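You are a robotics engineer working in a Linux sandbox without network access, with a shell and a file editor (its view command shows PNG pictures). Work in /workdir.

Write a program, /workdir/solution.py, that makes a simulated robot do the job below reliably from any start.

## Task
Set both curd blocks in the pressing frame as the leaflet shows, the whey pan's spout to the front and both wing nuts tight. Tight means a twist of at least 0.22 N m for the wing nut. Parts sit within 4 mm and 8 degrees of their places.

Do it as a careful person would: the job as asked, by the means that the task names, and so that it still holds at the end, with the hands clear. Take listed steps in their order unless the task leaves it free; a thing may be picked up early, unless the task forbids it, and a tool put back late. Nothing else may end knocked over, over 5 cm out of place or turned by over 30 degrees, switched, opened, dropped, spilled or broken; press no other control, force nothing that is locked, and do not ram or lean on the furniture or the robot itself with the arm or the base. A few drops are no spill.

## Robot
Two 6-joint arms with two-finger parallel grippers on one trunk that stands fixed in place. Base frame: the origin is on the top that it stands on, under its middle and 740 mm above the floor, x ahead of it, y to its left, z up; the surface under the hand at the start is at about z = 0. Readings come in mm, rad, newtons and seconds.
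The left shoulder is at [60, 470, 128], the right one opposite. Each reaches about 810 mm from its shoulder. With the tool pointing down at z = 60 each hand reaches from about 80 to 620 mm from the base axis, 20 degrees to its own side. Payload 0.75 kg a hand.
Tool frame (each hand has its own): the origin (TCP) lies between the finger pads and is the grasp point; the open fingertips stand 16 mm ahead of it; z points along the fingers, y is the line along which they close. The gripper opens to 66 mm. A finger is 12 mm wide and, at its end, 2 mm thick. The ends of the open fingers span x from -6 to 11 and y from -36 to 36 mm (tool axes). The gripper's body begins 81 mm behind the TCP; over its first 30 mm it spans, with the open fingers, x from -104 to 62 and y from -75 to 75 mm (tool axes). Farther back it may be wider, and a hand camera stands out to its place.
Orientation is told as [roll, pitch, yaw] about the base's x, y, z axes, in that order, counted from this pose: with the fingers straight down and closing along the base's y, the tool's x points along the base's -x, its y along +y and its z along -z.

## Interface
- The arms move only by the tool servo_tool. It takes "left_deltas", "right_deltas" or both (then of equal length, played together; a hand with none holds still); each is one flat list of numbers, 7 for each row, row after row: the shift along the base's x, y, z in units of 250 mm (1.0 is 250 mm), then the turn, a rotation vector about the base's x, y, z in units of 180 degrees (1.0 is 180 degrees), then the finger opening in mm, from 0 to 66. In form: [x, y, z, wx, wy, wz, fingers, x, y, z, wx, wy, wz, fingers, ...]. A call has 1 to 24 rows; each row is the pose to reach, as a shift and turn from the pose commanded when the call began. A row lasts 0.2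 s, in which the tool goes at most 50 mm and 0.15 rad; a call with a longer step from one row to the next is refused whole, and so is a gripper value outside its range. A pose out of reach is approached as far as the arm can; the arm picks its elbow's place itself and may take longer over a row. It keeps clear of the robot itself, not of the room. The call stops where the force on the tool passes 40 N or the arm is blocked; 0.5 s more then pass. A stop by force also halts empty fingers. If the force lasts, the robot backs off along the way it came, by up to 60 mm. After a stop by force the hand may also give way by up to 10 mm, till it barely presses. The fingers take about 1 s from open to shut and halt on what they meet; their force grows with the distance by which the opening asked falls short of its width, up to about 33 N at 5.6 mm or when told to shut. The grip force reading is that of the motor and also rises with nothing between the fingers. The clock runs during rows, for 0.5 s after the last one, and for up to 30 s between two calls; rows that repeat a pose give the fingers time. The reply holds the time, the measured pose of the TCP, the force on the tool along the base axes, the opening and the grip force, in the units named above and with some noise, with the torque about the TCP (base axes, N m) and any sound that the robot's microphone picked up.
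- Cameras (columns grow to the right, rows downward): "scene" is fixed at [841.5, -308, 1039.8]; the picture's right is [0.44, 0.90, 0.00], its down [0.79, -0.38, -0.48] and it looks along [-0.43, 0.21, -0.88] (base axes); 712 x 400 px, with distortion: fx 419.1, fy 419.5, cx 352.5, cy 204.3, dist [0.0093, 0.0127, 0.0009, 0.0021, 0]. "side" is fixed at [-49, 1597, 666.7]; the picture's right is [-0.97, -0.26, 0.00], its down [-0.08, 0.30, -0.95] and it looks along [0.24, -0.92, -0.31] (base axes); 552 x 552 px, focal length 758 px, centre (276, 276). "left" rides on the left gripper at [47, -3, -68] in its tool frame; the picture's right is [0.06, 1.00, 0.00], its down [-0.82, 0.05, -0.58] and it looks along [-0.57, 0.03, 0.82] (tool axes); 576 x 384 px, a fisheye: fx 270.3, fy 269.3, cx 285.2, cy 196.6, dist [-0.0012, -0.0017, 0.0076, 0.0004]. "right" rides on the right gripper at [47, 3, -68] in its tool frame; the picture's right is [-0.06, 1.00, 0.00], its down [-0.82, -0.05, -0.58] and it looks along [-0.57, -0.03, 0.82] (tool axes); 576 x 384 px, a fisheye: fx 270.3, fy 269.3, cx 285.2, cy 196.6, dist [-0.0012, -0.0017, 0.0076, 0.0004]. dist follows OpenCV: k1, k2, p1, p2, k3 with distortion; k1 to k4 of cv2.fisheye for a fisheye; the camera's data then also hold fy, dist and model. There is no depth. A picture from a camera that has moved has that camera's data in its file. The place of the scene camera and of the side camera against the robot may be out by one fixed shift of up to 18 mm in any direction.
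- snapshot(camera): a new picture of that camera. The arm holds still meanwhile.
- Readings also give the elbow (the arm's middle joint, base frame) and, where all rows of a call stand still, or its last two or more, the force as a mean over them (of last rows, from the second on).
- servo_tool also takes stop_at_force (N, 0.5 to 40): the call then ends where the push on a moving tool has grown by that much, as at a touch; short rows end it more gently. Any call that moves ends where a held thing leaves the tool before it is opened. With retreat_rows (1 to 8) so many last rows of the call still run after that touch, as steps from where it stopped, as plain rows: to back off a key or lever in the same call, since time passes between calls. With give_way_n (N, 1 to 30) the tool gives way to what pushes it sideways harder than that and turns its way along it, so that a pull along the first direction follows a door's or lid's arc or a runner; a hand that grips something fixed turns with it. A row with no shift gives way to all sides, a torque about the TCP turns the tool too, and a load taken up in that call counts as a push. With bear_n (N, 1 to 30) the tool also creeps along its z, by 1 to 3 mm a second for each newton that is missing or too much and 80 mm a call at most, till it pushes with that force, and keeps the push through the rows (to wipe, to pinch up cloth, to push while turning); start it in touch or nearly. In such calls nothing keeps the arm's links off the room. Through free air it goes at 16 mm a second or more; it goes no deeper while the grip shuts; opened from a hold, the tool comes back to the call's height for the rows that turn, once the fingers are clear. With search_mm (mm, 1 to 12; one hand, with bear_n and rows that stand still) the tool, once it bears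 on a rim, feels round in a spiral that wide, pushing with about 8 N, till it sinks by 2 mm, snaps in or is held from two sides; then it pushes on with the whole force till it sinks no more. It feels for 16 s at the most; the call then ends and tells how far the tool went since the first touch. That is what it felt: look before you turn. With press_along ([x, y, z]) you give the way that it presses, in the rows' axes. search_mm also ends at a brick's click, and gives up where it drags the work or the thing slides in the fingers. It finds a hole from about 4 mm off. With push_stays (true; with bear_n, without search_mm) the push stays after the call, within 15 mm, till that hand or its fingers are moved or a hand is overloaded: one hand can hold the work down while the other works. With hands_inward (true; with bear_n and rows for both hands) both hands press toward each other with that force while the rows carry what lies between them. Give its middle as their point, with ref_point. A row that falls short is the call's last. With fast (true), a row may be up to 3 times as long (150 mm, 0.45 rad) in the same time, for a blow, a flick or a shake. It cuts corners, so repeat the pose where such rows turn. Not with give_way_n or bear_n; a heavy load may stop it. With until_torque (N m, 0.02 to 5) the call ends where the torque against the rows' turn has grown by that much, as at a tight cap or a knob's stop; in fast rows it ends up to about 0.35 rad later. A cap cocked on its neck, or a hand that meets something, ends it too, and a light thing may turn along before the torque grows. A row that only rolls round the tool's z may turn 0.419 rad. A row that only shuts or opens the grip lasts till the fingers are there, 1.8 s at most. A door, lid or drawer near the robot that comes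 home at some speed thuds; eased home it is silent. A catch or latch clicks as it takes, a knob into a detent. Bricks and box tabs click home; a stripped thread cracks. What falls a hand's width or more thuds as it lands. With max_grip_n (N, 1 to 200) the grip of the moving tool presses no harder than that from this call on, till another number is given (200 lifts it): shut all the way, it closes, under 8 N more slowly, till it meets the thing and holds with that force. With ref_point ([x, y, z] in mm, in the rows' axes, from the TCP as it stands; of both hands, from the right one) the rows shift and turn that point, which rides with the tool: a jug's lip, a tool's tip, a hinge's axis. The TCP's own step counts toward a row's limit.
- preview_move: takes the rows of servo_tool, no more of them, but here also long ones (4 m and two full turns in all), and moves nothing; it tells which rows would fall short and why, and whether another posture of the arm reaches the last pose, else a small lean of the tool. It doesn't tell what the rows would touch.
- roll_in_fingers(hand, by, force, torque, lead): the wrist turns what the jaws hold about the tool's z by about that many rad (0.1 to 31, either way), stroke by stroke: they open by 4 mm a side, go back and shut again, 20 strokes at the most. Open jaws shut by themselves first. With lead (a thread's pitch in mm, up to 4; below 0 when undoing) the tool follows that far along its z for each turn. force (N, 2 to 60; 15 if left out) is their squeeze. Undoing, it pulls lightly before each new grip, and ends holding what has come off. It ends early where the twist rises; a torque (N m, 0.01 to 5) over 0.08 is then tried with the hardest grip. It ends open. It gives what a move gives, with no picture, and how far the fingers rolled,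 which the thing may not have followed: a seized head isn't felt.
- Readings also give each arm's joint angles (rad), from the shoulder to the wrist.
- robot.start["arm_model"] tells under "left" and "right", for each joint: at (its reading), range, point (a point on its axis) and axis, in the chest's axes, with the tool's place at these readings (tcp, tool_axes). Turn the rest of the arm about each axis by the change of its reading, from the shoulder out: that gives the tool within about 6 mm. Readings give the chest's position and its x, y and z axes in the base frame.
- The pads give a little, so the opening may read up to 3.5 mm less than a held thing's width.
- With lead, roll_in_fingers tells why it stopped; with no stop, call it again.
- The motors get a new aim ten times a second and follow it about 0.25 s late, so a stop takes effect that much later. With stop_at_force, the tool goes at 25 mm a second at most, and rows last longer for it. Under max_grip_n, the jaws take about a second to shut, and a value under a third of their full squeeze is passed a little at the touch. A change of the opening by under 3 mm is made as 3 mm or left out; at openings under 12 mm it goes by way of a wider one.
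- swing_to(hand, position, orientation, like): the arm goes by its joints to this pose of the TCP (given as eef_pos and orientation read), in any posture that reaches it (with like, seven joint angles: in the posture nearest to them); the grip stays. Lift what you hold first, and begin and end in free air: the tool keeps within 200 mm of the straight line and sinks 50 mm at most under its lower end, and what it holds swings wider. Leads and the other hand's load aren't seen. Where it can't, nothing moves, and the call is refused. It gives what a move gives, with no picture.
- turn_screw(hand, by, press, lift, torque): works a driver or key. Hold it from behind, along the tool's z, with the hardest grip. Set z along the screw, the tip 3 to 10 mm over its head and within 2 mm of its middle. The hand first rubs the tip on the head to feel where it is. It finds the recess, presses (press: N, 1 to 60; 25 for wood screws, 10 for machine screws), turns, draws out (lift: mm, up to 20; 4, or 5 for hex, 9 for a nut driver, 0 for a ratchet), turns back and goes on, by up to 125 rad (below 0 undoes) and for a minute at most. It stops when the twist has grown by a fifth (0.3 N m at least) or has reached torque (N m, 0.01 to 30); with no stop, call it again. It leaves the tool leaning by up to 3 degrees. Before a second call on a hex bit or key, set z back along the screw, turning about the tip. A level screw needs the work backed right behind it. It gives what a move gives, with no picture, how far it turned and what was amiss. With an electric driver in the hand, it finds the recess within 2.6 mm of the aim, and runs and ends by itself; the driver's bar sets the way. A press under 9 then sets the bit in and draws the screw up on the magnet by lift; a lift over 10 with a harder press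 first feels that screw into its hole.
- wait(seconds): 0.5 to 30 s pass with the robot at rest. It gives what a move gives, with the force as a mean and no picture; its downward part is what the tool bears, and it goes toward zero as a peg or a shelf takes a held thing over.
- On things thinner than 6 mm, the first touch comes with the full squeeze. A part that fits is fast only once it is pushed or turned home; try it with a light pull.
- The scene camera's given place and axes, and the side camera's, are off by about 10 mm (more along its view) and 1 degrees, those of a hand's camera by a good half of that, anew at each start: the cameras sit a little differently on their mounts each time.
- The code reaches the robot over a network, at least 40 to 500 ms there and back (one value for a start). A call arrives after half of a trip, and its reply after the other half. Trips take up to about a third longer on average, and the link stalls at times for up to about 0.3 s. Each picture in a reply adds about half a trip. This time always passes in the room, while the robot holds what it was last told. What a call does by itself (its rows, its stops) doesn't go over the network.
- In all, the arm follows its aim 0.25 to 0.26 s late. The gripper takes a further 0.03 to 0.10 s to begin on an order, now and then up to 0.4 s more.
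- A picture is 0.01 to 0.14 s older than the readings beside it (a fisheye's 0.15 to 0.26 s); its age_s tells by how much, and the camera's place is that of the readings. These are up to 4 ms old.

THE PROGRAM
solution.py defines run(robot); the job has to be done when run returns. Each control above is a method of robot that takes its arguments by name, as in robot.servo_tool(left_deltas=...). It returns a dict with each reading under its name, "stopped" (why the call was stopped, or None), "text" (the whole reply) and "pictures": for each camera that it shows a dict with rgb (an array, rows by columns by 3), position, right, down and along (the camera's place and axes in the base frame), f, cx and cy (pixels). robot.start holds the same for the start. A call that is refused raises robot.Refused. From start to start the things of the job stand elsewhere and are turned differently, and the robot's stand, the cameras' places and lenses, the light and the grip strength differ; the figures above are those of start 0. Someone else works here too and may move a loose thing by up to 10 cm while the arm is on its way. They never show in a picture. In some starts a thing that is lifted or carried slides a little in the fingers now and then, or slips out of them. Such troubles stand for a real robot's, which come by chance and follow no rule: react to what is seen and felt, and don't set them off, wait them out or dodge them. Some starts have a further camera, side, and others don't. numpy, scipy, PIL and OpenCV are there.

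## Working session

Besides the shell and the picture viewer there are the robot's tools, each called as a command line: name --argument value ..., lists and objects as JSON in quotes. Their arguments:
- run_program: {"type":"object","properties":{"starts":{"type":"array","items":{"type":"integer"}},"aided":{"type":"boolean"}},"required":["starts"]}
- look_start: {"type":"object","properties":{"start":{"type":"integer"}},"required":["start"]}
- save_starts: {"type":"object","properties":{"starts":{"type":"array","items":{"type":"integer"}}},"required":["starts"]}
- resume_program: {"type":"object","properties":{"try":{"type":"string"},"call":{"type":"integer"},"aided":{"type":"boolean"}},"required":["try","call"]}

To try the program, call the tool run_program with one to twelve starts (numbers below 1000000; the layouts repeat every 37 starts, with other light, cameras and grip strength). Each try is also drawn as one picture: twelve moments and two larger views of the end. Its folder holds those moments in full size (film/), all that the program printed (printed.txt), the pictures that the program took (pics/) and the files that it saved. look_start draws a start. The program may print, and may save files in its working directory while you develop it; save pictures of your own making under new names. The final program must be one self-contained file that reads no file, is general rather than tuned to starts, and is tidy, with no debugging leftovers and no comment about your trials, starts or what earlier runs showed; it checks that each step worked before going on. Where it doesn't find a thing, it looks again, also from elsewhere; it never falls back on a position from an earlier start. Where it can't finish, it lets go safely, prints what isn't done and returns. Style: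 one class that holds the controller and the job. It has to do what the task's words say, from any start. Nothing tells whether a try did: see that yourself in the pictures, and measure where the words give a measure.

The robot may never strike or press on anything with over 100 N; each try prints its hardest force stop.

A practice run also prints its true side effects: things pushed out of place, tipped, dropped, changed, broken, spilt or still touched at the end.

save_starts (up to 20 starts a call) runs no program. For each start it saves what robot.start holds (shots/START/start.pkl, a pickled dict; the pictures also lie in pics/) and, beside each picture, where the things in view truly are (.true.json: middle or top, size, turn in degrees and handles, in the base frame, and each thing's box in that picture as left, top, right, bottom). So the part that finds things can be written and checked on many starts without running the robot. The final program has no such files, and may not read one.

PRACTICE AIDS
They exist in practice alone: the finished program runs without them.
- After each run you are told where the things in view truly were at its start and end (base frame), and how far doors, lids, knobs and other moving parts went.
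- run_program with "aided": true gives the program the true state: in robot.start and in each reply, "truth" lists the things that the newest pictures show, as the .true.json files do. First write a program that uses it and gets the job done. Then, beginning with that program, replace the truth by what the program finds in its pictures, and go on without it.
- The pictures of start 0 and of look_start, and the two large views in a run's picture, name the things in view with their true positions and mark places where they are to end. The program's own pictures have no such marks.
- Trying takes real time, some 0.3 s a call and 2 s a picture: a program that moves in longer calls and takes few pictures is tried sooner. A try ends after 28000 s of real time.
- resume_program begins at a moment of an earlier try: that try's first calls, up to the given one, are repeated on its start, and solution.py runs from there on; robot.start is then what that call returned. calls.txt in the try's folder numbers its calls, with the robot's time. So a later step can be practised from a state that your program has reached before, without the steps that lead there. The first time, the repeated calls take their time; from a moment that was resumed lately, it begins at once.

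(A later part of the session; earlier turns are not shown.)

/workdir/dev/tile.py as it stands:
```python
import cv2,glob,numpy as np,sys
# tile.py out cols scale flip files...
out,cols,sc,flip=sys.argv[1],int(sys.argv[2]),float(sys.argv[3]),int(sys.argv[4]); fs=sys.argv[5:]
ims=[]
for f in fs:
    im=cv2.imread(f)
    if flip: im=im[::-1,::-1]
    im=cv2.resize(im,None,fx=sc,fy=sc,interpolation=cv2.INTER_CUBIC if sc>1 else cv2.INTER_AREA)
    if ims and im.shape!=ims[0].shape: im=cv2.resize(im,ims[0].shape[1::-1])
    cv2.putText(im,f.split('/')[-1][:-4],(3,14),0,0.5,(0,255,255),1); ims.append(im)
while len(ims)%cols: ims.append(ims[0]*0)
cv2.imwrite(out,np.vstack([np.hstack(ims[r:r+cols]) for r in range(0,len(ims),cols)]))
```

```bash
cd /workdir; cat src/3_sight.py
```

```text
# ---------------------------------------------------------------- the controller

JOINT_ERROR = np.array([0.02, 0.01, 0.01, 0.05, 0.04, 0.05])
JOINT_SLACK = np.array([0.0015, 0.0015, 0.0015, 0.004, 0.004, 0.004])
MOUNT_ERROR = np.array([3.5, 3.5, 6, 0.008, 0.008, 0.008])
ROW_UNITS = np.array([250, 250, 250, np.pi, np.pi, np.pi])

# Where a hand looks round from: azimuth and radius from its shoulder, and roll.
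OUTLOOKS = ((0.45, 330, 0), (-0.2, 300, 0), (0.5, 170, 0), (1.3, 280, 0), (0.9, 360, 0))
MORE_OUTLOOKS = ((1.9, 170, 0), (0.65, 400, 0.6), (0.1, 400, -0.5), (-0.6, 190, 0),
                 (1.1, 170, -0.5))
TALLEST_PART = 68.0

# To count as found, the large things must show this share of their outline, with so many points
# on it, and so much of that must fit.
PROOF = {'frame': (0.45, 60, 0.72), 'leaflet': (0.5, 55, 0.86)}
PACES = (12, 36, 14)
APPROACH = 30.0
RELAY_COST, LEAN_COST = 1.5, 25.0

# Where a part is offered to its seat, one try after another, in units of its play.
OFFERS = 0.8 * np.array([(0, 0), (0, 0), (1, 0), (-1, 0), (0, 1), (0, -1)])

# A filled mould that stands farther than this from its place is pushed back.
OFF_CENTRE = 0.9

# The bar's holes catch on the studs; it is jiggled so far to each side while it rests there.
JIGGLE = 4.5

# A nut is turned by its wings, with the fingers half open like a fork. They turn freely by
# FORK_PLAY from square across the wings, and the wrist turns up to STROKE_END either way.
FORK_OPENING, FORK_PLAY, STROKE_END = 28.0, 0.75, 2.3
FORK = shift(z=24) @ turn(Z_AXIS, ACROSS) @ DOWNWARD
PITCH = 1.5
TIGHT_TWIST = 0.5


class Slipped(Exception):
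    """The held thing has left the fingers."""


class Stuck(Exception):
    """The job cannot go on."""


class CurdPress:
    """Sees, plans, moves the arms and does the job."""

    def __init__(self, robot):
        self.robot = robot
        blocks = (slice(first, first + 6) for first in itertools.count(0, 6))
        self.things = [Record(kind=kind, shape=form, block=next(blocks), base=None, parent=None,
                              trust=-1, misses=0, fallen=False, upset=False, tight=False,
                              votes=0, failures=[])
                       for kind, form in SHAPES.items() for _ in range(form.count)]
        self.frame, self.leaflet, self.pan = self.things[:3]
        self.installed = []
        self.arms = [Record(kind='arm', side=side, offset=next(blocks), slack=next(blocks),
                            camera=Record(kind='camera', block=next(blocks)), joints=None,
                            table_colour=None, fingers=FULL_OPENING, load=None, calibrated=False,
                            adrift=True)
                     for side in SHOULDERS]
        size = next(blocks).start
        self.state, self.doubt = np.zeros(size), np.zeros((size, size))
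        self.take_readings(robot.start)
        for arm in self.arms:
            picture = robot.start['pictures'][arm.side]
            height, width = picture['rgb'].shape[:2]
            cells = np.stack(np.mgrid[:height:CELL, :width:CELL][::-1], -1) + (CELL - 1) / 2
            arm.rays = pixel_rays(picture, cells).reshape(-1, 3)
            arm.lit = np.linalg.norm(cells - (width / 2, height / 2), axis=2) < IMAGE_CIRCLE
            arm.mount = inverse(arm.reading) @ camera_frame(picture)
            axes = np.kron(np.eye(2), arm.mount[:3, :3])
            self.admit(arm.camera, arm.mount, arm, axes * MOUNT_ERROR)
            self.doubt[arm.offset, arm.offset] = np.diag(JOINT_ERROR ** 2)
            self.doubt[arm.slack, arm.slack] = np.diag(JOINT_SLACK ** 2)
            arm.aim, arm.leads = arm.reading, LEADS.copy()
            arm.lead_doubt = LEAD_DOUBT[:, None] ** 2 * np.eye(2)

    # ------------------------------------------------------------ the estimate

    def take_readings(self, reply):
        for arm in self.arms:
            joints = np.delete(reply[arm.side + '_joint angles'], 2) * JOINT_SIGNS[arm.side]
            if arm.joints is not None:
                self.loosen_arm(arm, np.abs(joints - arm.joints).sum())
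            rotation = Rotation.from_euler('xyz', reply[arm.side + '_orientation']).as_matrix()
            arm.reading = pose(reply[arm.side + '_eef_pos'], rotation) @ DOWNWARD
            arm.joints, arm.opening = joints, reply[arm.side + '_grip_width']
            arm.force = np.array(reply[arm.side + '_wrist_force'])
            arm.torque = np.array(reply[arm.side + '_torque'])

    def loosen_arm(self, arm, travel):
        """The play of the joints is forgotten as the arm moves."""
        kept = np.exp(-travel)
        self.state[arm.slack] *= kept
        self.doubt[arm.slack] *= kept
        self.doubt[:, arm.slack] *= kept
        self.doubt[arm.slack, arm.slack] += np.diag(JOINT_SLACK ** 2 * (1 - kept ** 2))

    def loosen_waist(self, arm):
        """Allows for an error of the arm's first joint, which would turn all that it has seen."""
        way = np.zeros(len(self.state))
        way[arm.offset.start] = JOINT_ERROR[0]
        for thing in self.known():
            lever = self.pose_of(thing)[:3, 3] - SHOULDERS[arm.side]
            way[thing.block] = np.r_[np.cross(Z_AXIS, lever), Z_AXIS] * JOINT_ERROR[0]
        self.doubt += np.outer(way, way)

    def admit(self, thing, base, parent, spread):
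        """Starts the estimate of a thing anew, at the pose base in its parent's axes."""
        thing.base, thing.parent = base, parent
        self.state[thing.block] = self.doubt[thing.block] = self.doubt[:, thing.block] = 0
        self.loosen(thing, spread)

    def loosen(self, thing, spread):
        """Adds doubt: six standard deviations, or a matrix with one likely change a column."""
        spread = np.diag(spread) if np.ndim(spread) == 1 else spread
        self.doubt[thing.block, thing.block] += spread @ spread.T

    def drift(self, thing, distance, angle):
        """Allows that the thing has slid and turned by about so much on what it rests on."""
        turns = thing.shape.period or on_its_side(thing.base)
        self.loosen(thing, (distance, distance, 0, 0, 0, angle if turns else 0))

    def hand_over(self, thing, parent):
        """From now on the thing rides with another parent; what is known of it is kept."""
        motion = self.influence(thing) - self.influence(parent)
        thing.base = inverse(self.pose_of(parent)) @ self.pose_of(thing)
        thing.parent, self.state[thing.block] = parent, 0
        change = np.eye(len(self.state))
        change[thing.block] = np.linalg.solve(self.influence(thing)[:, thing.block], motion)
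        self.doubt = change @ self.doubt @ change.T

    def known(self):
        return [thing for thing in self.things if thing.base is not None]

    def joint_errors(self, arm):
        return self.state[arm.offset] + self.state[arm.slack]

    def pose_of(self, item):
        """The true pose of a tool, a camera or a thing."""
        if item is None:
            return np.eye(4)
        if item.kind == 'arm':
            rest = inverse(chain(item.side, item.joints)[-1]) @ item.reading
            return chain(item.side, item.joints + self.joint_errors(item))[-1] @ rest
        return self.pose_of(item.parent) @ self.local_pose(item)

    def local_pose(self, thing):
        return nudged(thing.base, self.state[thing.block])

    def influence(self, item):
        """How each number of the state moves the item, as (motion at the origin, turn)."""
        result = np.zeros((6, len(self.state)))
        if item is not None and item.kind == 'arm':
            frames = chain(item.side, item.joints + self.joint_errors(item))
            result[:, item.offset] = result[:, item.slack] = joint_twists(frames)
        elif item is not None:
            result, parent = self.influence(item.parent), self.pose_of(item.parent)
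            block = np.kron(np.eye(2), parent[:3, :3])
            origin = carry(parent, self.local_pose(item)[:3, 3])
            block[:3, 3:] = cross_matrix(origin) @ block[3:, 3:]
            result[:, item.block] = block
        return result

    def other(self, arm):
        return self.arms[arm is self.arms[0]]

    def posture(self, arm):
        """The true joint angles."""
        return solve_joints(arm.side, arm.reading) + self.joint_errors(arm)

    def bodies(self, arm, without=None):
        """All that stands around this arm, as (shape, pose): the things, then the robot."""
        other = self.other(arm)
        links = chain(other.side, self.posture(other))
        return ([(thing.shape, self.pose_of(thing))
                 for thing in self.known() if thing is not without]
                + [(FINGERS[side], links[6] @ shift(y=side * other.opening / 2)) for side in SIDES]
                + [(PALM, links[6]), (LIMB, links[3]), (LIMB, links[1] @ shift(z=300)),
                   (FIXTURES, np.eye(4))])

    # ------------------------------------------------------------ sight

    def take_picture(self, arm):
        picture = self.robot.snapshot(camera=arm.side)['pictures'][arm.side]
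        self.loosen_arm(arm, 0.03)
        if arm.load and arm.load.kind == 'curd':
            arm.load.shape = squeezed_curd(arm.opening)
        shot = Record(arm=arm, lens=picture, image=picture['rgb'].astype(np.float32))
        self.mask_fingers(shot)
        features = colour_features(picture['rgb'])
        bare = self.free_cells(shot, 0)[0]
        if bare.sum() > 400 or arm.table_colour is None:
            arm.table_colour = np.median(features[CELL // 2::CELL, CELL // 2::CELL][bare], 0)
        shot.likely = likelihoods(features - arm.table_colour)
        shot.grey = unit(np.exp([arm.table_colour[1] + 0.1, 0, arm.table_colour[2] + 0.11]))
        return shot

    def cell_owners(self, shot, bodies):
        camera = self.pose_of(shot.arm.camera)
        owner = cast(camera[:3, 3], shot.arm.rays @ camera[:3, :3].T, bodies)[1]
        return owner.reshape(shot.arm.lit.shape)

    def free_cells(self, shot, height, without=None):
        """Which cells of the picture look onto the table past all that is known, and for each
        cell the place and the distance at which it meets this height."""
        taken = (self.cell_owners(shot, self.bodies(shot.arm, without)) >= 0).astype(np.uint8)
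        camera = self.pose_of(shot.arm.camera)
        rays = (shot.arm.rays @ camera[:3, :3].T).reshape(*taken.shape, 3)
        depth = (camera[2, 3] - height) / np.maximum(-rays[..., 2], 1e-3)
        spots = camera[:2, 3] + rays[..., :2] * depth[..., None]
        return shot.open & (cv2.dilate(taken, np.ones((3, 3))) == 0) & on_table(spots), spots, depth

    def mask_fingers(self, shot):
        tool, half = self.pose_of(shot.arm), shot.arm.opening / 2
        fingers = [(FINGERS[side], tool @ shift(y=side * half)) for side in SIDES]
        free = (self.cell_owners(shot, fingers) < 0) & shot.arm.lit
        shot.open = cv2.erode(free.astype(np.uint8), np.ones((3, 3)), borderValue=0) > 0

    def trace(self, shot, item, samples):
        """An outline in the picture from rows of point, tangent and outward direction."""
        view = inverse(self.pose_of(shot.arm.camera)) @ self.pose_of(item)
        points = samples[:, :3]
        pixels, along, out = (project(shot.lens, carry(view, points + 0.1 * way))
                              for way in (0, samples[:, 3:6], samples[:, 6:9]))
        normals = unit(along - pixels)[:, ::-1] * (1, -1)
        normals *= np.sign(((out - pixels) * normals).sum(1))[:, None]
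        return Record(item=item, points=points, pixels=pixels, normals=normals,
                      inner=samples[:, 9].astype(int), outer=np.full(len(points), TABLE))

    @staticmethod
    def select(outline, keep):
        for name in ('points', 'pixels', 'normals', 'inner', 'outer'):
            setattr(outline, name, getattr(outline, name)[keep])

    def finger_outline(self, shot):
        rows = []
        for side, (first, last, outward, count) in itertools.product(SIDES, FINGER_EDGES):
            along = unit(np.subtract(last, first))
            out = unit(np.cross(along, np.subtract(first, shot.arm.mount[:3, 3]))) * outward
            for point in np.linspace(first, last, count + 2)[1:-1] + (0, shot.arm.opening / 2, 0):
                rows.append(np.r_[np.r_[point, along, out] * np.tile((1, side, 1), 3), BLACK])
        return self.trace(shot, shot.arm, np.array(rows))

    def outlines(self, shot, items):
        """The outlines that the items should show, each point with the materials beside it."""
        if not items or items[0] is shot.arm:
            return [self.finger_outline(shot) for _ in items]
        camera, result = self.pose_of(shot.arm.camera), []
        for thing in items:
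            eye = carry(inverse(self.pose_of(thing)), camera[:3, 3])
            spacing = max(np.linalg.norm(eye - thing.shape.middle), 70) * 4 / shot.lens['f']
            pieces = [(silhouette(solid, eye, spacing), solid.material)
                      for solid in thing.shape.solids if solid.material != OTHER]
            samples = np.vstack([np.c_[piece, np.full(len(piece), material)]
                                 for piece, material in pieces])
            outline = self.trace(shot, thing, samples[samples[:, 2] < thing.shape.distinct])
            seen = in_view(shot, outline.pixels)
            outline.share = seen.sum() / max(len(seen), 1)
            self.select(outline, seen)
            result.append(outline)
        where = np.vstack([o.pixels[:, None] + o.normals[:, None] * [[-2.2], [-.8], [.8], [2.2]]
                           for o in result])
        rays = pixel_rays(shot.lens, where).reshape(-1, 3) @ camera[:3, :3].T
        cuts = np.cumsum([len(outline.points) for outline in result])[:-1]
        materials, owners = (np.split(a.reshape(-1, 4), cuts)
                             for a in cast(camera[:3, 3], rays, self.bodies(shot.arm)))
        numbers = [id(thing) for thing in self.known()]
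        for outline, material, owner in zip(result, materials, owners):
            outline.outer = material[:, 3]
            self.select(outline, (owner[:, 1] == numbers.index(id(outline.item)))
                        & (material[:, 0] == outline.inner) & (material[:, 1] == outline.inner)
                        & (material[:, 2] == outline.outer) & (outline.outer != outline.inner)
                        & ~np.isin([outline.inner, outline.outer], (WHITE, CREAM)).all(0))
        return [outline for outline in result if len(outline.points) >= 6]

    def linearise(self, shot, outline):
        """The outline's pixels now, how they change with a relative twist, and its distances."""
        camera = self.pose_of(shot.arm.camera)
        world = carry(self.pose_of(outline.item), outline.points)
        local = carry(inverse(camera), world)
        pixels = project(shot.lens, local)
        slopes = (project(shot.lens, local[:, None] + 0.01 * camera[:3, :3]) - pixels[:, None])
        slopes = slopes.transpose(0, 2, 1) * 100
< truncated lines 287-322 >
...ax(score * (1 - 0.01 * ((grid / (widths[top] + 0.1)) ** 2).sum(1)))
        rows = (modes[:, top] * peaks[top]).T @ slopes
        gain = doubt @ rows.T / (widths[top] ** 2 + (0.5 * steps) ** 2)
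        self.state = self.state + gain @ grid[best] * (1 + (0.5 * steps / widths[top]).min() ** 2)
        return doubt - gain @ rows @ doubt, score[best]

    def solve(self, shot, outlines, prior, tolerance):
        """One step of the Kalman update from matched edges; gives the doubt that is left."""
        camera = self.influence(shot.arm.camera)
        information, pull = np.zeros_like(self.doubt), np.zeros_like(self.state)
        for outline in outlines:
            pixels, slopes, distances = self.linearise(shot, outline)
            miss = ((pixels - outline.found) * outline.normals).sum(1)
            across = (slopes * outline.normals[..., None]).sum(1)
            noise = np.hypot(0.6, 0.25 * shot.lens['f'] / distances)
            if outline.item is not shot.arm:
                noise = np.hypot(noise, outline.item.shape.ragged * across[:, 2])
            trust = np.clip((outline.score - 0.15) / 0.35, 0, 1)
            weight = trust / noise ** 2 / (1 + (miss / (noise * tolerance)) ** 2) ** 1.5
            weight[outline.inner == SHINY] *= 0.4
            sure = (outline.inner != SHINY) & (outline.outer != SHINY)
            outline.count = sure.sum()
            outline.support = trust[sure & (np.abs(miss) < 2.2 * noise)].sum() / max(sure.sum(), 1)
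            # A whole outline may be shifted or swollen a little by light and blur.
            rows = np.c_[across, outline.normals, noise]
            square, slope = rows.T @ (rows * weight[:, None]), rows.T @ (weight * miss)
            shared = square[:6, 6:] @ np.linalg.inv(square[6:, 6:] + np.diag((12., 12., 4.)))
            square, slope = square[:6, :6] - shared @ square[6:, :6], slope[:6] - shared @ slope[6:]
            motion = self.influence(outline.item) - camera
            information += motion.T @ square @ motion
            pull += motion.T @ (square @ motion @ (self.state - prior) - slope)
        doubt = np.linalg.solve(np.eye(len(prior)) + self.doubt @ information, self.doubt)
        self.state = prior + doubt @ pull
        return (doubt + doubt.T) / 2

    def fit(self, shot, items, least=0.4):
        """Fits the items to the picture, and keeps what those with enough support tell.
        Gives their outlines, each with its support."""
        prior, doubt = self.state.copy(), self.doubt
        outlines = self.outlines(shot, items)
        for _ in range(5):
            swept = self.sweep(shot, outlines, doubt) if outlines else None
            if swept is None:
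                break
            doubt, outlines = swept[0], self.outlines(shot, items)
        for reach in (6, 3, 2):
            if reach < 6:
                outlines = self.outlines(shot, items)
            for outline in outlines:
                match_edges(shot, outline, reach)
            for tolerance in (reach * 0.8, reach * 0.6):
                self.solve(shot, outlines, prior, tolerance)
        self.solve(shot, outlines, prior, 1.2)
        self.doubt = self.solve(shot, [o for o in outlines if o.support >= least], prior, 1.2)
        return outlines

    def sway(self, thing):
        """The ways in which a thing may have moved, one a column: by 1 mm, or tipping by as much.
        A thing that is held tips most easily about the fingers' pads."""
        frame = self.local_pose(thing)
        axes, pivot = frame[:3, :3].T * 0.025, carry(frame, thing.shape.middle)
        if thing.parent is not None and thing.parent.kind == 'arm':
            across = np.cross(Y_AXIS, frame[:3, 2])
            axes, pivot = [0.02 * Y_AXIS, 0.008 * across, 0.015 * frame[:3, 2]], PAD_MIDDLE
        spins = [np.r_[np.cross(axis, frame[:3, 3] - pivot), axis]
                 for axis in axes[:3 if thing.shape.period else 2]]
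        return np.c_[np.eye(6)[:, :3], np.transpose(spins)]

    def fit_best(self, shot, cases, judge, enough):
        """Fits all things for each case, a handicap and a function that prepares the estimate,
        until judge() finds a fit good enough. Keeps the best."""
        best, before = None, (self.state, self.doubt, [thing.base for thing in self.things])

        def restore(state, doubt, bases):
            self.state, self.doubt = state.copy(), doubt.copy()
            for thing, base in zip(self.things, bases):
                thing.base = base

        for handicap, prepare in cases:
            restore(*before)
            prepare()
            parts = [thing for thing in self.known() if thing is not self.leaflet]
            shot.seen = {id(outline.item): outline for outline in self.fit(shot, parts)}
            score = judge() - handicap
            if best is None or score > best[0]:
                best = score, shot.seen, self.state, self.doubt, [t.base for t in self.things]
            if score > enough:
                break
        shot.seen = best[1]
        restore(*best[2:])

    def look(self, arm, watched=None, elsewhere=None):
        """Takes a picture and updates the estimate; shot.seen tells how well each thing fits.
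        A watched thing may have been jolted, or, if the fit is much better, lie at the pose
        elsewhere. Otherwise, where nothing fits, the arm may be other than believed."""
        shot = self.take_picture(arm)
        for thing in self.known():
            if thing.kind in HANDLING:
                self.drift(thing, 0.1, 0.001)

        def jolt():
            if elsewhere is not None:
                self.admit(watched, elsewhere, watched.parent, np.zeros(6))
            self.loosen(watched, 4 * self.sway(watched))

        def unsettle():
            self.doubt[arm.offset, arm.offset] += np.diag(JOINT_ERROR / 2) ** 2

        def agreement():
            supports = [o.support for o in shot.seen.values() if o.count > 12 and o.item.trust > 0]
            return np.mean(supports) if len(supports) > 1 else 1.0

        if watched:
            cases = [(0, tuple), (0.15 if elsewhere is None else 0.3, jolt)]
            self.fit_best(shot, cases, lambda: self.support(shot, watched, 0.45), 0.92)
        else:
            self.fit_best(shot, [(0, tuple), (0.25, unsettle)], agreement, 0.5)
        for outline in shot.seen.values():
            thing = outline.item
            if thing.parent is None and outline.count > 12:
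                if outline.support > 0.75:
                    thing.trust = min(thing.trust + 1, 3)
                elif outline.support < 0.5 and outline.share > 0.4:
                    thing.trust = max(thing.trust - (2 if outline.share > 0.8 else 1), 0)
            elif thing.parent is self.frame and watched and outline.count > 20:
                thing.misses = (thing.misses + (outline.support < 0.3)) * (outline.support < 0.45)
        if self.pan.parent is None and self.support(shot, self.pan) > 0.45:
            self.check_spout(shot)
        self.check_moulds(shot)
        return shot

    def check_moulds(self, shot):
        for thing in self.lying_about():
            if thing.kind == 'mould' and thing.upset and self.support(shot, thing) > 0.7:
                self.check_mouth(shot, thing)

    def check_spout(self, shot):
        """Counts votes on which side of the pan shows its spout, and turns its model to suit."""
        pan, camera = self.pan, self.pose_of(shot.arm.camera)
        marks = np.array(list(itertools.product((-70, -64, -58, 58, 64, 70), (-4, 4), [2])))
        points = carry(self.pose_of(pan), marks)
        pixels = project(shot.lens, carry(inverse(camera), points))
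        clear = cast(camera[:3, 3], unit(points - camera[:3, 3]), self.bodies(shot.arm, pan))[1] < 0
        votes = -np.sign(marks[:, 0]) * contrast(shot, STEEL, TABLE, pixels)
        pan.votes += votes[clear & in_view(shot, pixels)].sum()
        if pan.votes < -3:
            pan.base, pan.votes = pan.base @ turn(Z_AXIS, np.pi), -pan.votes

    def shading(self, shot, frame, first, second):
        """How much brighter, as a logarithm, one arc about the frame's z is than another, or nan
        if they are out of view. Each has a radius and a height, and lies on the camera's side."""
        view = inverse(self.pose_of(shot.arm.camera)) @ frame
        x, y, _ = inverse(view)[:3, 3]
        angles = np.arctan2(y, x) + np.linspace(-1, 1, 9)
        arcs = [np.c_[radius * np.cos(angles), radius * np.sin(angles), np.full(9, height)]
                for radius, height in (first, second)]
        pixels = project(shot.lens, carry(view, np.array(arcs)))
        column, row = pixels[:, in_view(shot, pixels).all(0)].T.astype(int)
        light = np.log(shot.image[row, column].sum(2) + 1)
        return np.median(light[:, 0] - light[:, 1]) if len(light) > 2 else np.nan

    def shows_curd(self, shot, seat):
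        """Whether a curd's top shows at this pose in a mould, brighter than the wall behind it."""
        return self.shading(shot, seat, (-10, 46), (-27, 52)) > 0.1

    def check_mouth(self, shot, mould):
        """A mould has the same outline either way up, but its open end is dark inside the rim.
        Turns its model over if the end that faces the camera is not as believed."""
        frame, height = self.pose_of(mould), 2 * mould.shape.middle[2]
        eye = carry(inverse(frame), self.pose_of(shot.arm.camera)[:3, 3])
        end = np.clip(eye[2], 0, height)
        way = eye - end * Z_AXIS
        if np.linalg.norm(way) < 220 and abs(unit(way)[2]) > 0.45:
            dark = self.shading(shot, frame, (28.2, end), (22, end))
            if dark < 0.15 if end else dark > 0.45:
                turned = frame @ shift(z=height) @ turn(Y_AXIS, np.pi)
                self.admit(mould, turned, None, (0, 0, 0.1, 0.002, 0.002, 0))
                self.drift(mould, 1.5, 0.03)

    def calibrate_fingers(self, shot):
        """Finds where the camera sits on the hand from where the fingers show."""
        outlines = self.fit(shot, [shot.arm], 0.5)
        self.mask_fingers(shot)
        return outlines[0].support >= 0.5

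    def blobs(self, shot, thing):
        """Patches of the thing's material that no other thing explains, as points on the table."""
        form = thing.shape
        own = shot.likely[form.solids[0].material]
        rivals = shot.likely[[TABLE, OTHER]].sum(0) + 0.15 * shot.likely[WOOD:SHINY].sum(0)
        chance = own / (own + rivals)
        chance = cv2.resize(chance, shot.open.shape[::-1], interpolation=cv2.INTER_AREA)
        free, spots, depth = self.free_cells(shot, form.solids[0].middle[2], thing)
        free &= (chance > 0.4) & (depth < 560 + form.size)
        labels = cv2.connectedComponents(free.astype(np.uint8))[1]
        areas = np.bincount(labels.ravel(), ((depth * CELL / shot.lens['f']) ** 2).ravel())
        return [spots[labels == label] for label in np.argsort(-areas)
                if label and 0.15 < areas[label] / form.size ** 2 < 14][:6]

    @staticmethod
    def guesses(thing, spots, rest):
        """Poses in which the thing could lie on a patch, toppled by the angle rest."""
        form, centred = thing.shape, shift(*-thing.shape.middle[:2])
        if rest:
            yaws, centred = np.arange(12 if rest < 3 else 1) * np.pi / 6, resting(thing.kind, rest)
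        elif thing.kind == 'leaflet':
            foot = spots[:, 0] < np.percentile(spots[:, 0], 3) + 40
            yaws, spots = [-0.2, 0, 0.2], spots[foot] + (76, 0)
        elif form.size < 50 or not form.period:
            yaws = np.arange(0, form.period or 0.1, np.pi / 6)
        else:
            axis = np.linalg.eigh(np.cov(spots.T))[1][:, 0]
            yaws = np.arctan2(axis[1], axis[0]) + np.arange(0, form.period, np.pi / 2)
        return [shift(*spots.mean(0)) @ turn(Z_AXIS, yaw) @ centred for yaw in yaws]

    @staticmethod
    def ambiguous(thing):
        """Whether a wrong pose may fit the thing nearly as well as the right one: it may have
        toppled, or most of its outline runs along its length."""
        return thing.fallen or thing.kind == 'bar'

    def try_patch(self, shot, thing, spots):
        """Takes the thing to lie on the patch if its outline fits there better than before."""
        state, doubt, before = self.state.copy(), self.doubt.copy(), (thing.base, thing.parent)
        width, starts = max(0.25 * thing.shape.size, 0.5 * spots.std(0).max()), []

        def suppose(guess):
            self.state, self.doubt = state.copy(), doubt.copy()
            self.admit(thing, guess, None, (0, 0, 0.1, 0.002, 0.002, 0))
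            self.drift(thing, width, 0.15)

        for rest in [0, *(TOPPLING[thing.kind].rests if thing.fallen else ())]:
            ranking = []
            for guess in self.guesses(thing, spots, rest):
                suppose(guess)
                outlines = self.outlines(shot, [thing])
                swept = self.sweep(shot, outlines, self.doubt) if outlines else None
                if swept is not None and swept[1] > 0.2:
                    ranking.append((swept[1], self.pose_of(thing)))
            starts += [guess for _, guess in sorted(ranking, key=lambda entry: -entry[0])[:3]]
        best, (share, count, least) = None, PROOF.get(thing.kind, (0.7, 12, 0.72))
        least = max(least, self.support(shot, thing) + (0.04 if self.ambiguous(thing) else 0.15))
        for guess in starts:
            suppose(guess)
            for outline in self.fit(shot, [thing]):
                if (outline.share > share and outline.count > count and outline.support > least
                        and on_table(self.pose_of(thing)[:2, 3])):
                    best, least = (outline, self.state, self.doubt, guess), outline.support
        if best is None:
            self.state, self.doubt, (thing.base, thing.parent) = state, doubt, before
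            return False
        shot.seen[id(thing)], self.state, self.doubt, thing.base = best
        thing.trust, thing.votes = 2 if thing is self.leaflet else 1, 0
        return True

    @staticmethod
    def support(shot, thing, unseen=0.0):
        """What share of the thing's outline the picture bears out."""
        return shot.seen[id(thing)].support if id(thing) in shot.seen else unseen

    def discover(self, shot):
        """Seeks in the picture the things whose places are not known or not confirmed."""
        tried = set()
        for thing in sorted(self.things, key=lambda thing: thing.trust):
            doubted = thing.trust < 2 and self.support(shot, thing) < 0.7
            if self.ambiguous(thing) and thing.parent is None and id(thing) in shot.seen:
                doubted = self.support(shot, thing) < 0.95
            if doubted and (thing.kind, thing.fallen) not in tried:
                patches = self.blobs(shot, thing)
                if not any(self.try_patch(shot, thing, spots) for spots in patches):
                    tried.add((thing.kind, thing.fallen))
        self.check_moulds(shot)
```

```bash
cd /workdir; cat > dev/snaps.py <<'E'
import sys,glob,os
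# snaps.py run t0 t1 -> picture files
d='/workdir/runs/'+sys.argv[1]; t0,t1=map(float,sys.argv[2:4])
calls=[l.split() for l in open(d+'/calls.txt')]
sn=[(int(c[0]),float(c[1])) for c in calls if c[3]=='snapshot']
fs=[f for f in sorted(glob.glob(d+'/pics/*.png'),key=lambda f:int(os.path.basename(f).split('_')[0])) if not os.path.basename(f).startswith('000')]
assert len(fs)==len(sn),(len(fs),len(sn))
for (n,t),f in zip(sn,fs):
    if t0<=t<=t1:
        print(f) if len(sys.argv)<5 else print(n,t,os.path.basename(f))
E
python dev/snaps.py 054_start114 330 520 v; python dev/tile.py tmp/t.png 4 0.7 1 $(python dev/snaps.py 054_start114 345 430)
```

```text
181 336.5 214_right.png
183 339.1 216_right.png
189 350.3 223_right.png
193 364.9 227_right.png
195 368.5 229_right.png
197 371.2 232_right.png
199 373.1 234_right.png
201 375.1 236_right.png
203 377.7 238_right.png
209 387.8 244_right.png
210 387.9 245_right.png
212 391.1 248_right.png
213 391.3 249_right.png
214 391.8 250_right.png
218 405.0 254_left.png
220 408.1 256_left.png
224 423.5 261_right.png
226 427.5 263_right.png
229 438.0 266_right.png
231 441.2 269_right.png
233 444.3 271_right.png
235 447.4 273_right.png
238 455.6 276_left.png
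242 497.2 281_right.png
244 501.0 283_right.png
248 508.4 287_right.png
251 516.7 291_right.png
```

View /workdir/tmp/t.png

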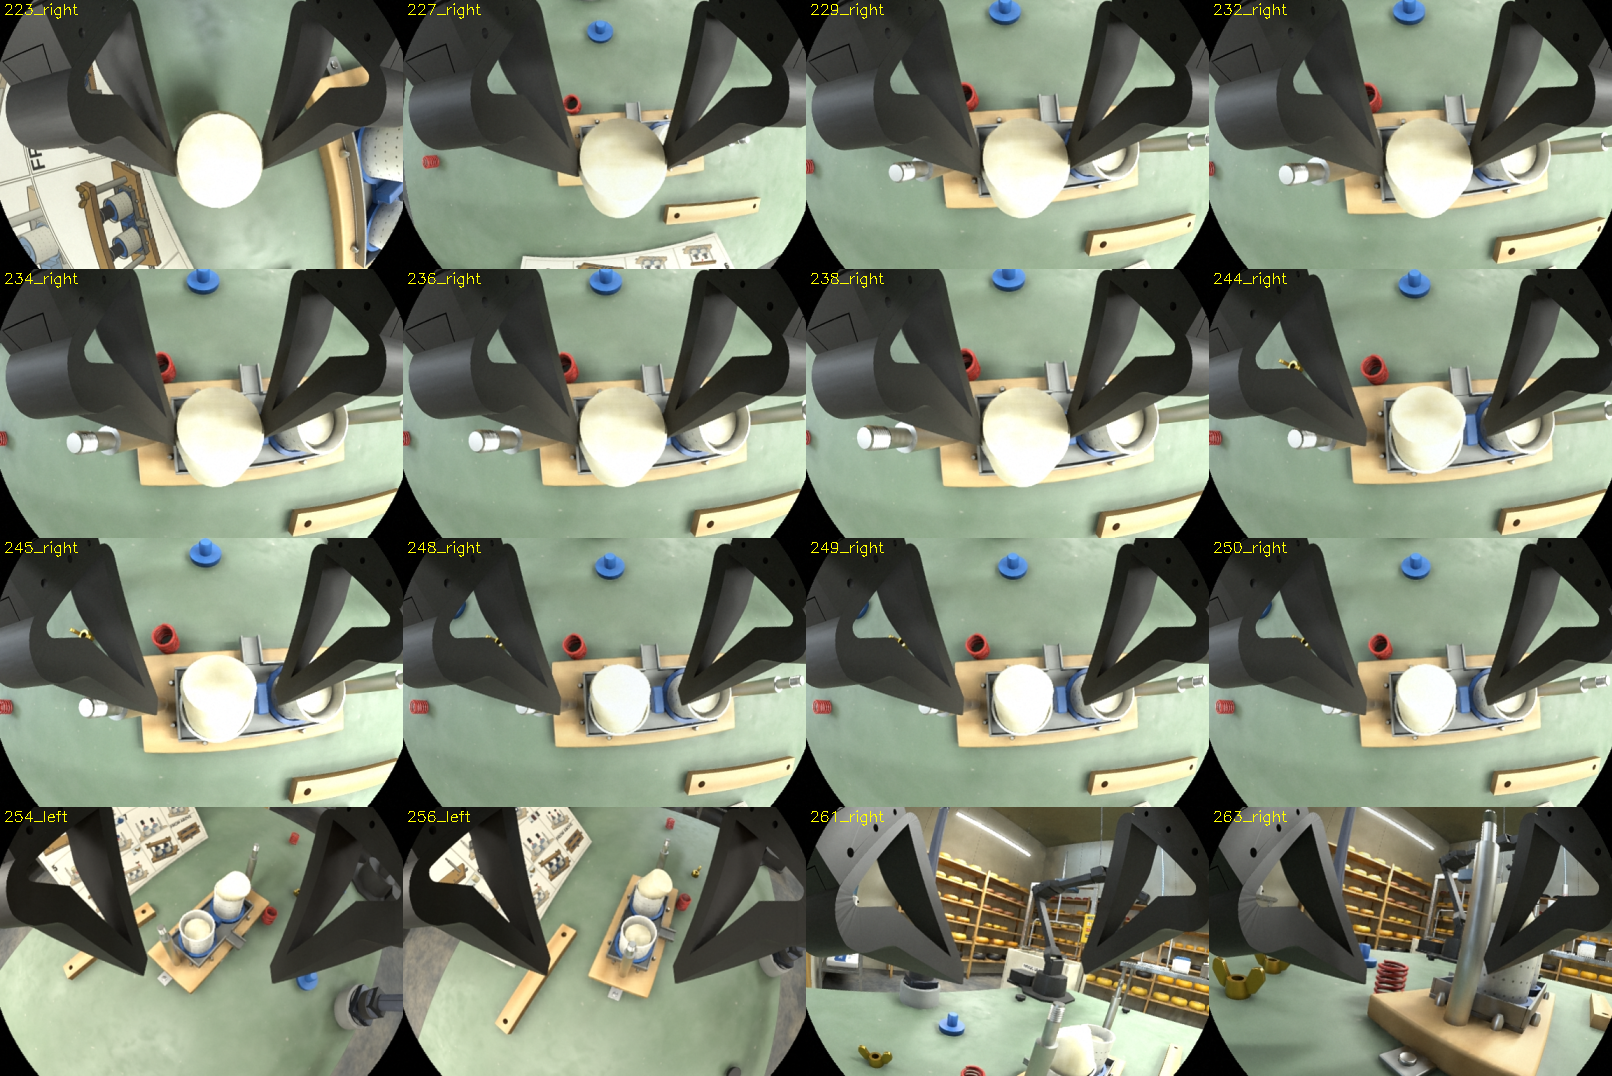

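```bash
cd /workdir; P=runs/054_start114/pics; python dev/tile.py tmp/t.png 3 1.0 1 $P/223_right.png $P/227_right.png $P/238_right.png $P/244_right.png $P/190_left.png $P/199_left.png; cat dev/build.py; ls dev; cat dev/ex5.py | head -120
```

```text
# python build.py            -> dev/sol.py
# python build.py final      -> solution.py (clean)
# python build.py rec ex5 [more] [@run:call]  -> solution.py with hooks (and a checkpoint to resume from)
import glob,sys,pickle,base64,zlib
src=''.join(open(f).read() for f in sorted(glob.glob('/workdir/src/[0-9]_*.py')))
open('/workdir/dev/sol.py','w').write(src)
if len(sys.argv)>1:
    extra=''
    for a in sys.argv[1:]:
        if a[0]=='@':
            run,call=a[1:].split(':');pts=pickle.load(open(glob.glob(f'/workdir/runs/{run}*/notes.pkl')[0],'rb'))[1]
            extra+='\nRESUME=(%d,%r)\n'%(int(call),base64.b64encode(zlib.compress(pts[int(call)])))
        elif a!='final': extra+='\n\n'+open('/workdir/dev/'+a+'.py').read()
    open('/workdir/solution.py','w').write(src+extra)
armerr.py
ba.py
base.py
build.py
common.py
e1.py
e2.py
edit.py
ev.sh
ex1.py
ex10.py
ex11.py
ex12.py
ex13.py
ex14.py
ex15.py
ex16.py
ex17.py
ex18.py
ex2.py
ex3.py
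ex4.py
ex5.py
ex6.py
ex7.py
ex8.py
ex9.py
fing.py
fit0.py
fr.py
frames.json
fric.py
geo.py
gmm.py
kin0.py
lab.py
lay.py
look.py
rec.py
rp.py
sheet.py
snaps.py
sol.py
t1.py
t10.py
t11.py
t12.py
t13.py
t14.py
t15.py
t16.py
t17.py
t18.py
t19.py
t2.py
t20.py
t21.py
t22.py
t23.py
t24.py
t25.py
t26.py
t27.py
t28.py
t29.py
t3.py
t30.py
t31.py
t32.py
t33.py
t34.py
t35.py
t36.py
t37.py
t38.py
t39.py
t4.py
t40.py
t41.py
t42.py
t43.py
t44.py
t45.py
t46.py
t47.py
t48.py
t49.py
t5.py
t50.py
t51.py
t52.py
t53.py
t54.py
t55.py
t56.py
t57.py
t58.py
t59.py
t6.py
t60.py
t61.py
t62.py
t63.py
t64.py
t65.py
t66.py
t67.py
t68.py
t69.py
t7.py
t70.py
t71.py
t72.py
t73.py
t74.py
t75.py
t76.py
t8.py
t9.py
tile.py
tr.sh
up1.py
up2.py
up3.py
viz.py
import time as _time
np.set_printoptions(precision=1,suppress=True,linewidth=200)
LINES=[]
def say(*a): LINES.append(' '.join(str(x) for x in a))
NOTES=[]
def both(*a): say(*a)
def note(t): NOTES.append(t)
class Dev(CurdPress):
    k=0;first=0;cur=None
    def n(s): return s.first+len(s.robot.log)-1
    def survey(s):
        if not s.first: super().survey();both(s.n(),'frame',s.pose_of(s.frame)[:2,3],'%.0f'%np.degrees(heading(s.pose_of(s.frame))))
    def look(s,arm,watched=None,elsewhere=None):
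        shot=super().look(arm,watched,elsewhere);s.mark(shot,watched);return shot
    def mark(s,shot,watched):
        s.robot.notes[s.n()]=dict(state=s.state.copy(),poses=[(t.kind,s.pose_of(t)) for t in s.known()],cam=s.pose_of(shot.arm.camera),tool=s.pose_of(shot.arm),
            out=[(o.item.kind,o.support,s.linearise(shot,o)[0].astype(np.float32),o.found.astype(np.float32),o.normals.astype(np.float32),o.score.astype(np.float32)) for o in shot.seen.values()])
        txt='';w=watched or (s.cur and s.cur.thing)
        if w:
            txt='%s sup %.2f'%(w.kind,s.support(shot,w))
            if s.cur and s.cur.thing is w:
                T=inverse(s.seat_pose(s.cur.seat))@s.pose_of(w);txt+=' rel %s lean %.1f yaw %.1f'%(T[:3,3],np.degrees(lean(T)),np.degrees(wrapped(heading(T),np.pi)))
                if s.cur.arm.load: d=difference(s.local_pose(w),inverse(s.cur.arm.grip.tool));txt+=' inhand %s %s'%(-d[:3],-np.degrees(d[3:]))
        tr=[t for t in s.robot.log[-1][2].get('truth',()) if w and w.kind=='bar' and t['name']=='pressing bar']
        if tr:
            c0=s.pose_of(s.frame)[:2,3];c0=np.array([220,-90])+50*np.round((c0-(220,-90))/50);txt='ERR %s '%((inverse(s.pose_of(s.frame))@s.pose_of(w))[:3,3]+(0,0,9)-(np.array(tr[0]['centre'])-(*c0,0)))+txt
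        say('  ',s.n(),'look',shot.arm.side[0],txt,'|',' '.join('%s%.0f'%(o.item.kind[:2],o.support*100) for o in shot.seen.values()))
    def try_patch(s,shot,thing,spots):
        old=None if thing.base is None else s.pose_of(thing)[:3,3];r=super().try_patch(shot,thing,spots)
        if r and old is not None: (both if s.cur else say)(s.n(),'refound',thing.kind,old,'->',s.pose_of(thing)[:3,3],'lean %.0f'%np.degrees(lean(s.pose_of(thing))))
        return r
    def glide(s,arm,goal,pace=12,**k):
        r=super().glide(arm,goal,pace,**k);d=difference(s.pose_of(arm),goal)
        say('  ',s.n(),'glide err',d[:3],np.degrees(d[3:]),'F',arm.force,'w',arm.opening,r or '');return r
    def roll(s,arm,angle,opening,*a,**k):
        r=super().roll(arm,angle,opening,*a,**k)
        say('  ',s.n(),'roll q6 %.3f'%arm.joints[5],a,'tool',(inverse(s.pose_of(s.frame))@s.pose_of(arm))[:3,3],'F',arm.force,'T %.2f %.2f %.2f'%tuple(arm.torque),'w',arm.opening,r);return r
    def take_readings(s,rep):
        super().take_readings(rep)
        ex=[l for l in rep.get('text','').split('\n') if not l.startswith(('left_','right_','chest','clock','left joints allow','right joints allow','stops so far'))]
        if ex: (say if 'torque grew' in str(ex) else both)(s.n(),'TEXT',' / '.join(ex)[:330])
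    def set_fingers(s,arm,opening,**k):
        r=super().set_fingers(arm,opening,**k);say('  ',s.n(),'fingers',opening,'->',arm.opening,'F',arm.force);return r
    def take(s,plan):
        s.cur=plan;say(s.n(),'TAKE',plan.thing.kind,plan.arm.side,'tilt %.0f cost %.1f'%(np.degrees(lean(plan.grip.tool@DOWNWARD)),plan.cost),'relay' if plan.seat.on is None else '','lean %.0f to %.0f'%(np.degrees(lean(s.pose_of(plan.thing))),np.degrees(lean(plan.seat.place))),s.pose_of(plan.thing)[:3,3])
        r=super().take(plan)
        if not r: both(s.n(),'take failed',plan.thing.kind)
        return r
    def put(s,plan):
        s.cur=plan;say(s.n(),'PUT',(plan.arm.leads[1:3]*1e3).ravel());r=super().put(plan)
        if not r: both(s.n(),'put failed',plan.thing.kind)
        return r
    def release(s,arm,seat):
        k=arm.load.kind;r=super().release(arm,seat)
        if not r: both(s.n(),'not seated',k)
        return r
    def catch_thread(s,plan):
        r=super().catch_thread(plan)
        if not r: both(s.n(),'not caught')
        return r
    def stroke(s,arm,step):
        r=super().stroke(arm,step)
        if r: both(s.n(),'tight',arm.side,'gap %.1f'%(s.local_pose(s.nut)[2,3]-BAR_TOP))
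        return r
    def shows_curd(s,shot,seat):
        r=super().shows_curd(shot,seat);shot.seen={};say('  ',s.n(),'shows curd',r);return r
    def lose(s,thing): both(s.n(),'LOST',thing.kind,s.pose_of(thing)[:3,3]);super().lose(thing)
    def install(s,kind,*a,**k):
        s.k+=1
        if s.k<=len(s.installed): return s.installed[s.k-1]
        s.checkpoint(kind);return super().install(kind,*a,**k)
    def tighten(s,nut):
        if nut.tight and not all(t.tight for t in s.things if t.kind=='nut'): return
        s.checkpoint('tighten');s.nut=nut;s.cur=Record(thing=nut,arm=nut.arm,seat=Record(on=s.frame,place=shift(0,np.sign(nut.base[1,3])*STUD_Y,STUD_TOP-3)));return super().tighten(nut)
    def sinks_home(s,plan):
        r=super().sinks_home(plan)
        if not r: both(s.n(),'held up',plan.thing.kind)
        return r
    def checkpoint(s,tag):
        d={k:v for k,v in s.__dict__.items() if k not in('robot','cur','k','first')};s.robot.points[s.n()]=pickle.dumps(d);say(s.n(),'CHECKPOINT',tag)
RESUME=None
def make(r):
    if RESUME is None: return Dev(r)
    import base64,zlib
    c=Dev.__new__(Dev);c.__dict__.update(pickle.loads(zlib.decompress(base64.b64decode(RESUME[1]))));c.robot=r;c.first=RESUME[0]
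    for t in c.things: t.shape=SHAPES[t.kind];t.tight=bool(getattr(t,'tight',0))
    if 'upgrade' in globals(): upgrade(c)
    return c
def run(robot):
    r=Recorder(robot);r.notes={};r.points={};c=make(r);t0=_time.process_time()
    try: c.run()
    except Exception: print(traceback.format_exc()[-400:]);say(traceback.format_exc())
    c.checkpoint('end');print('calls',c.n(),'cpu %.0f'%(_time.process_time()-t0),len(c.installed),sum(t.tight for t in c.things))
    open('trace.txt','w').write('\n'.join(LINES));pickle.dump((r.notes,r.points),open('notes.pkl','wb'));r.save()
_drag=CurdPress.drag
def _say_drag(s,plan):
    s.cur=plan;say(s.n(),'DRAG',plan.arm.side,plan.way,'at',plan.grip.tool[:3,3],'cost %.1f'%plan.cost);r=_drag(s,plan);say(s.n(),'dragged',r,s.pose_of(plan.thing)[:3,3]);return r
Dev.drag=_say_drag
```

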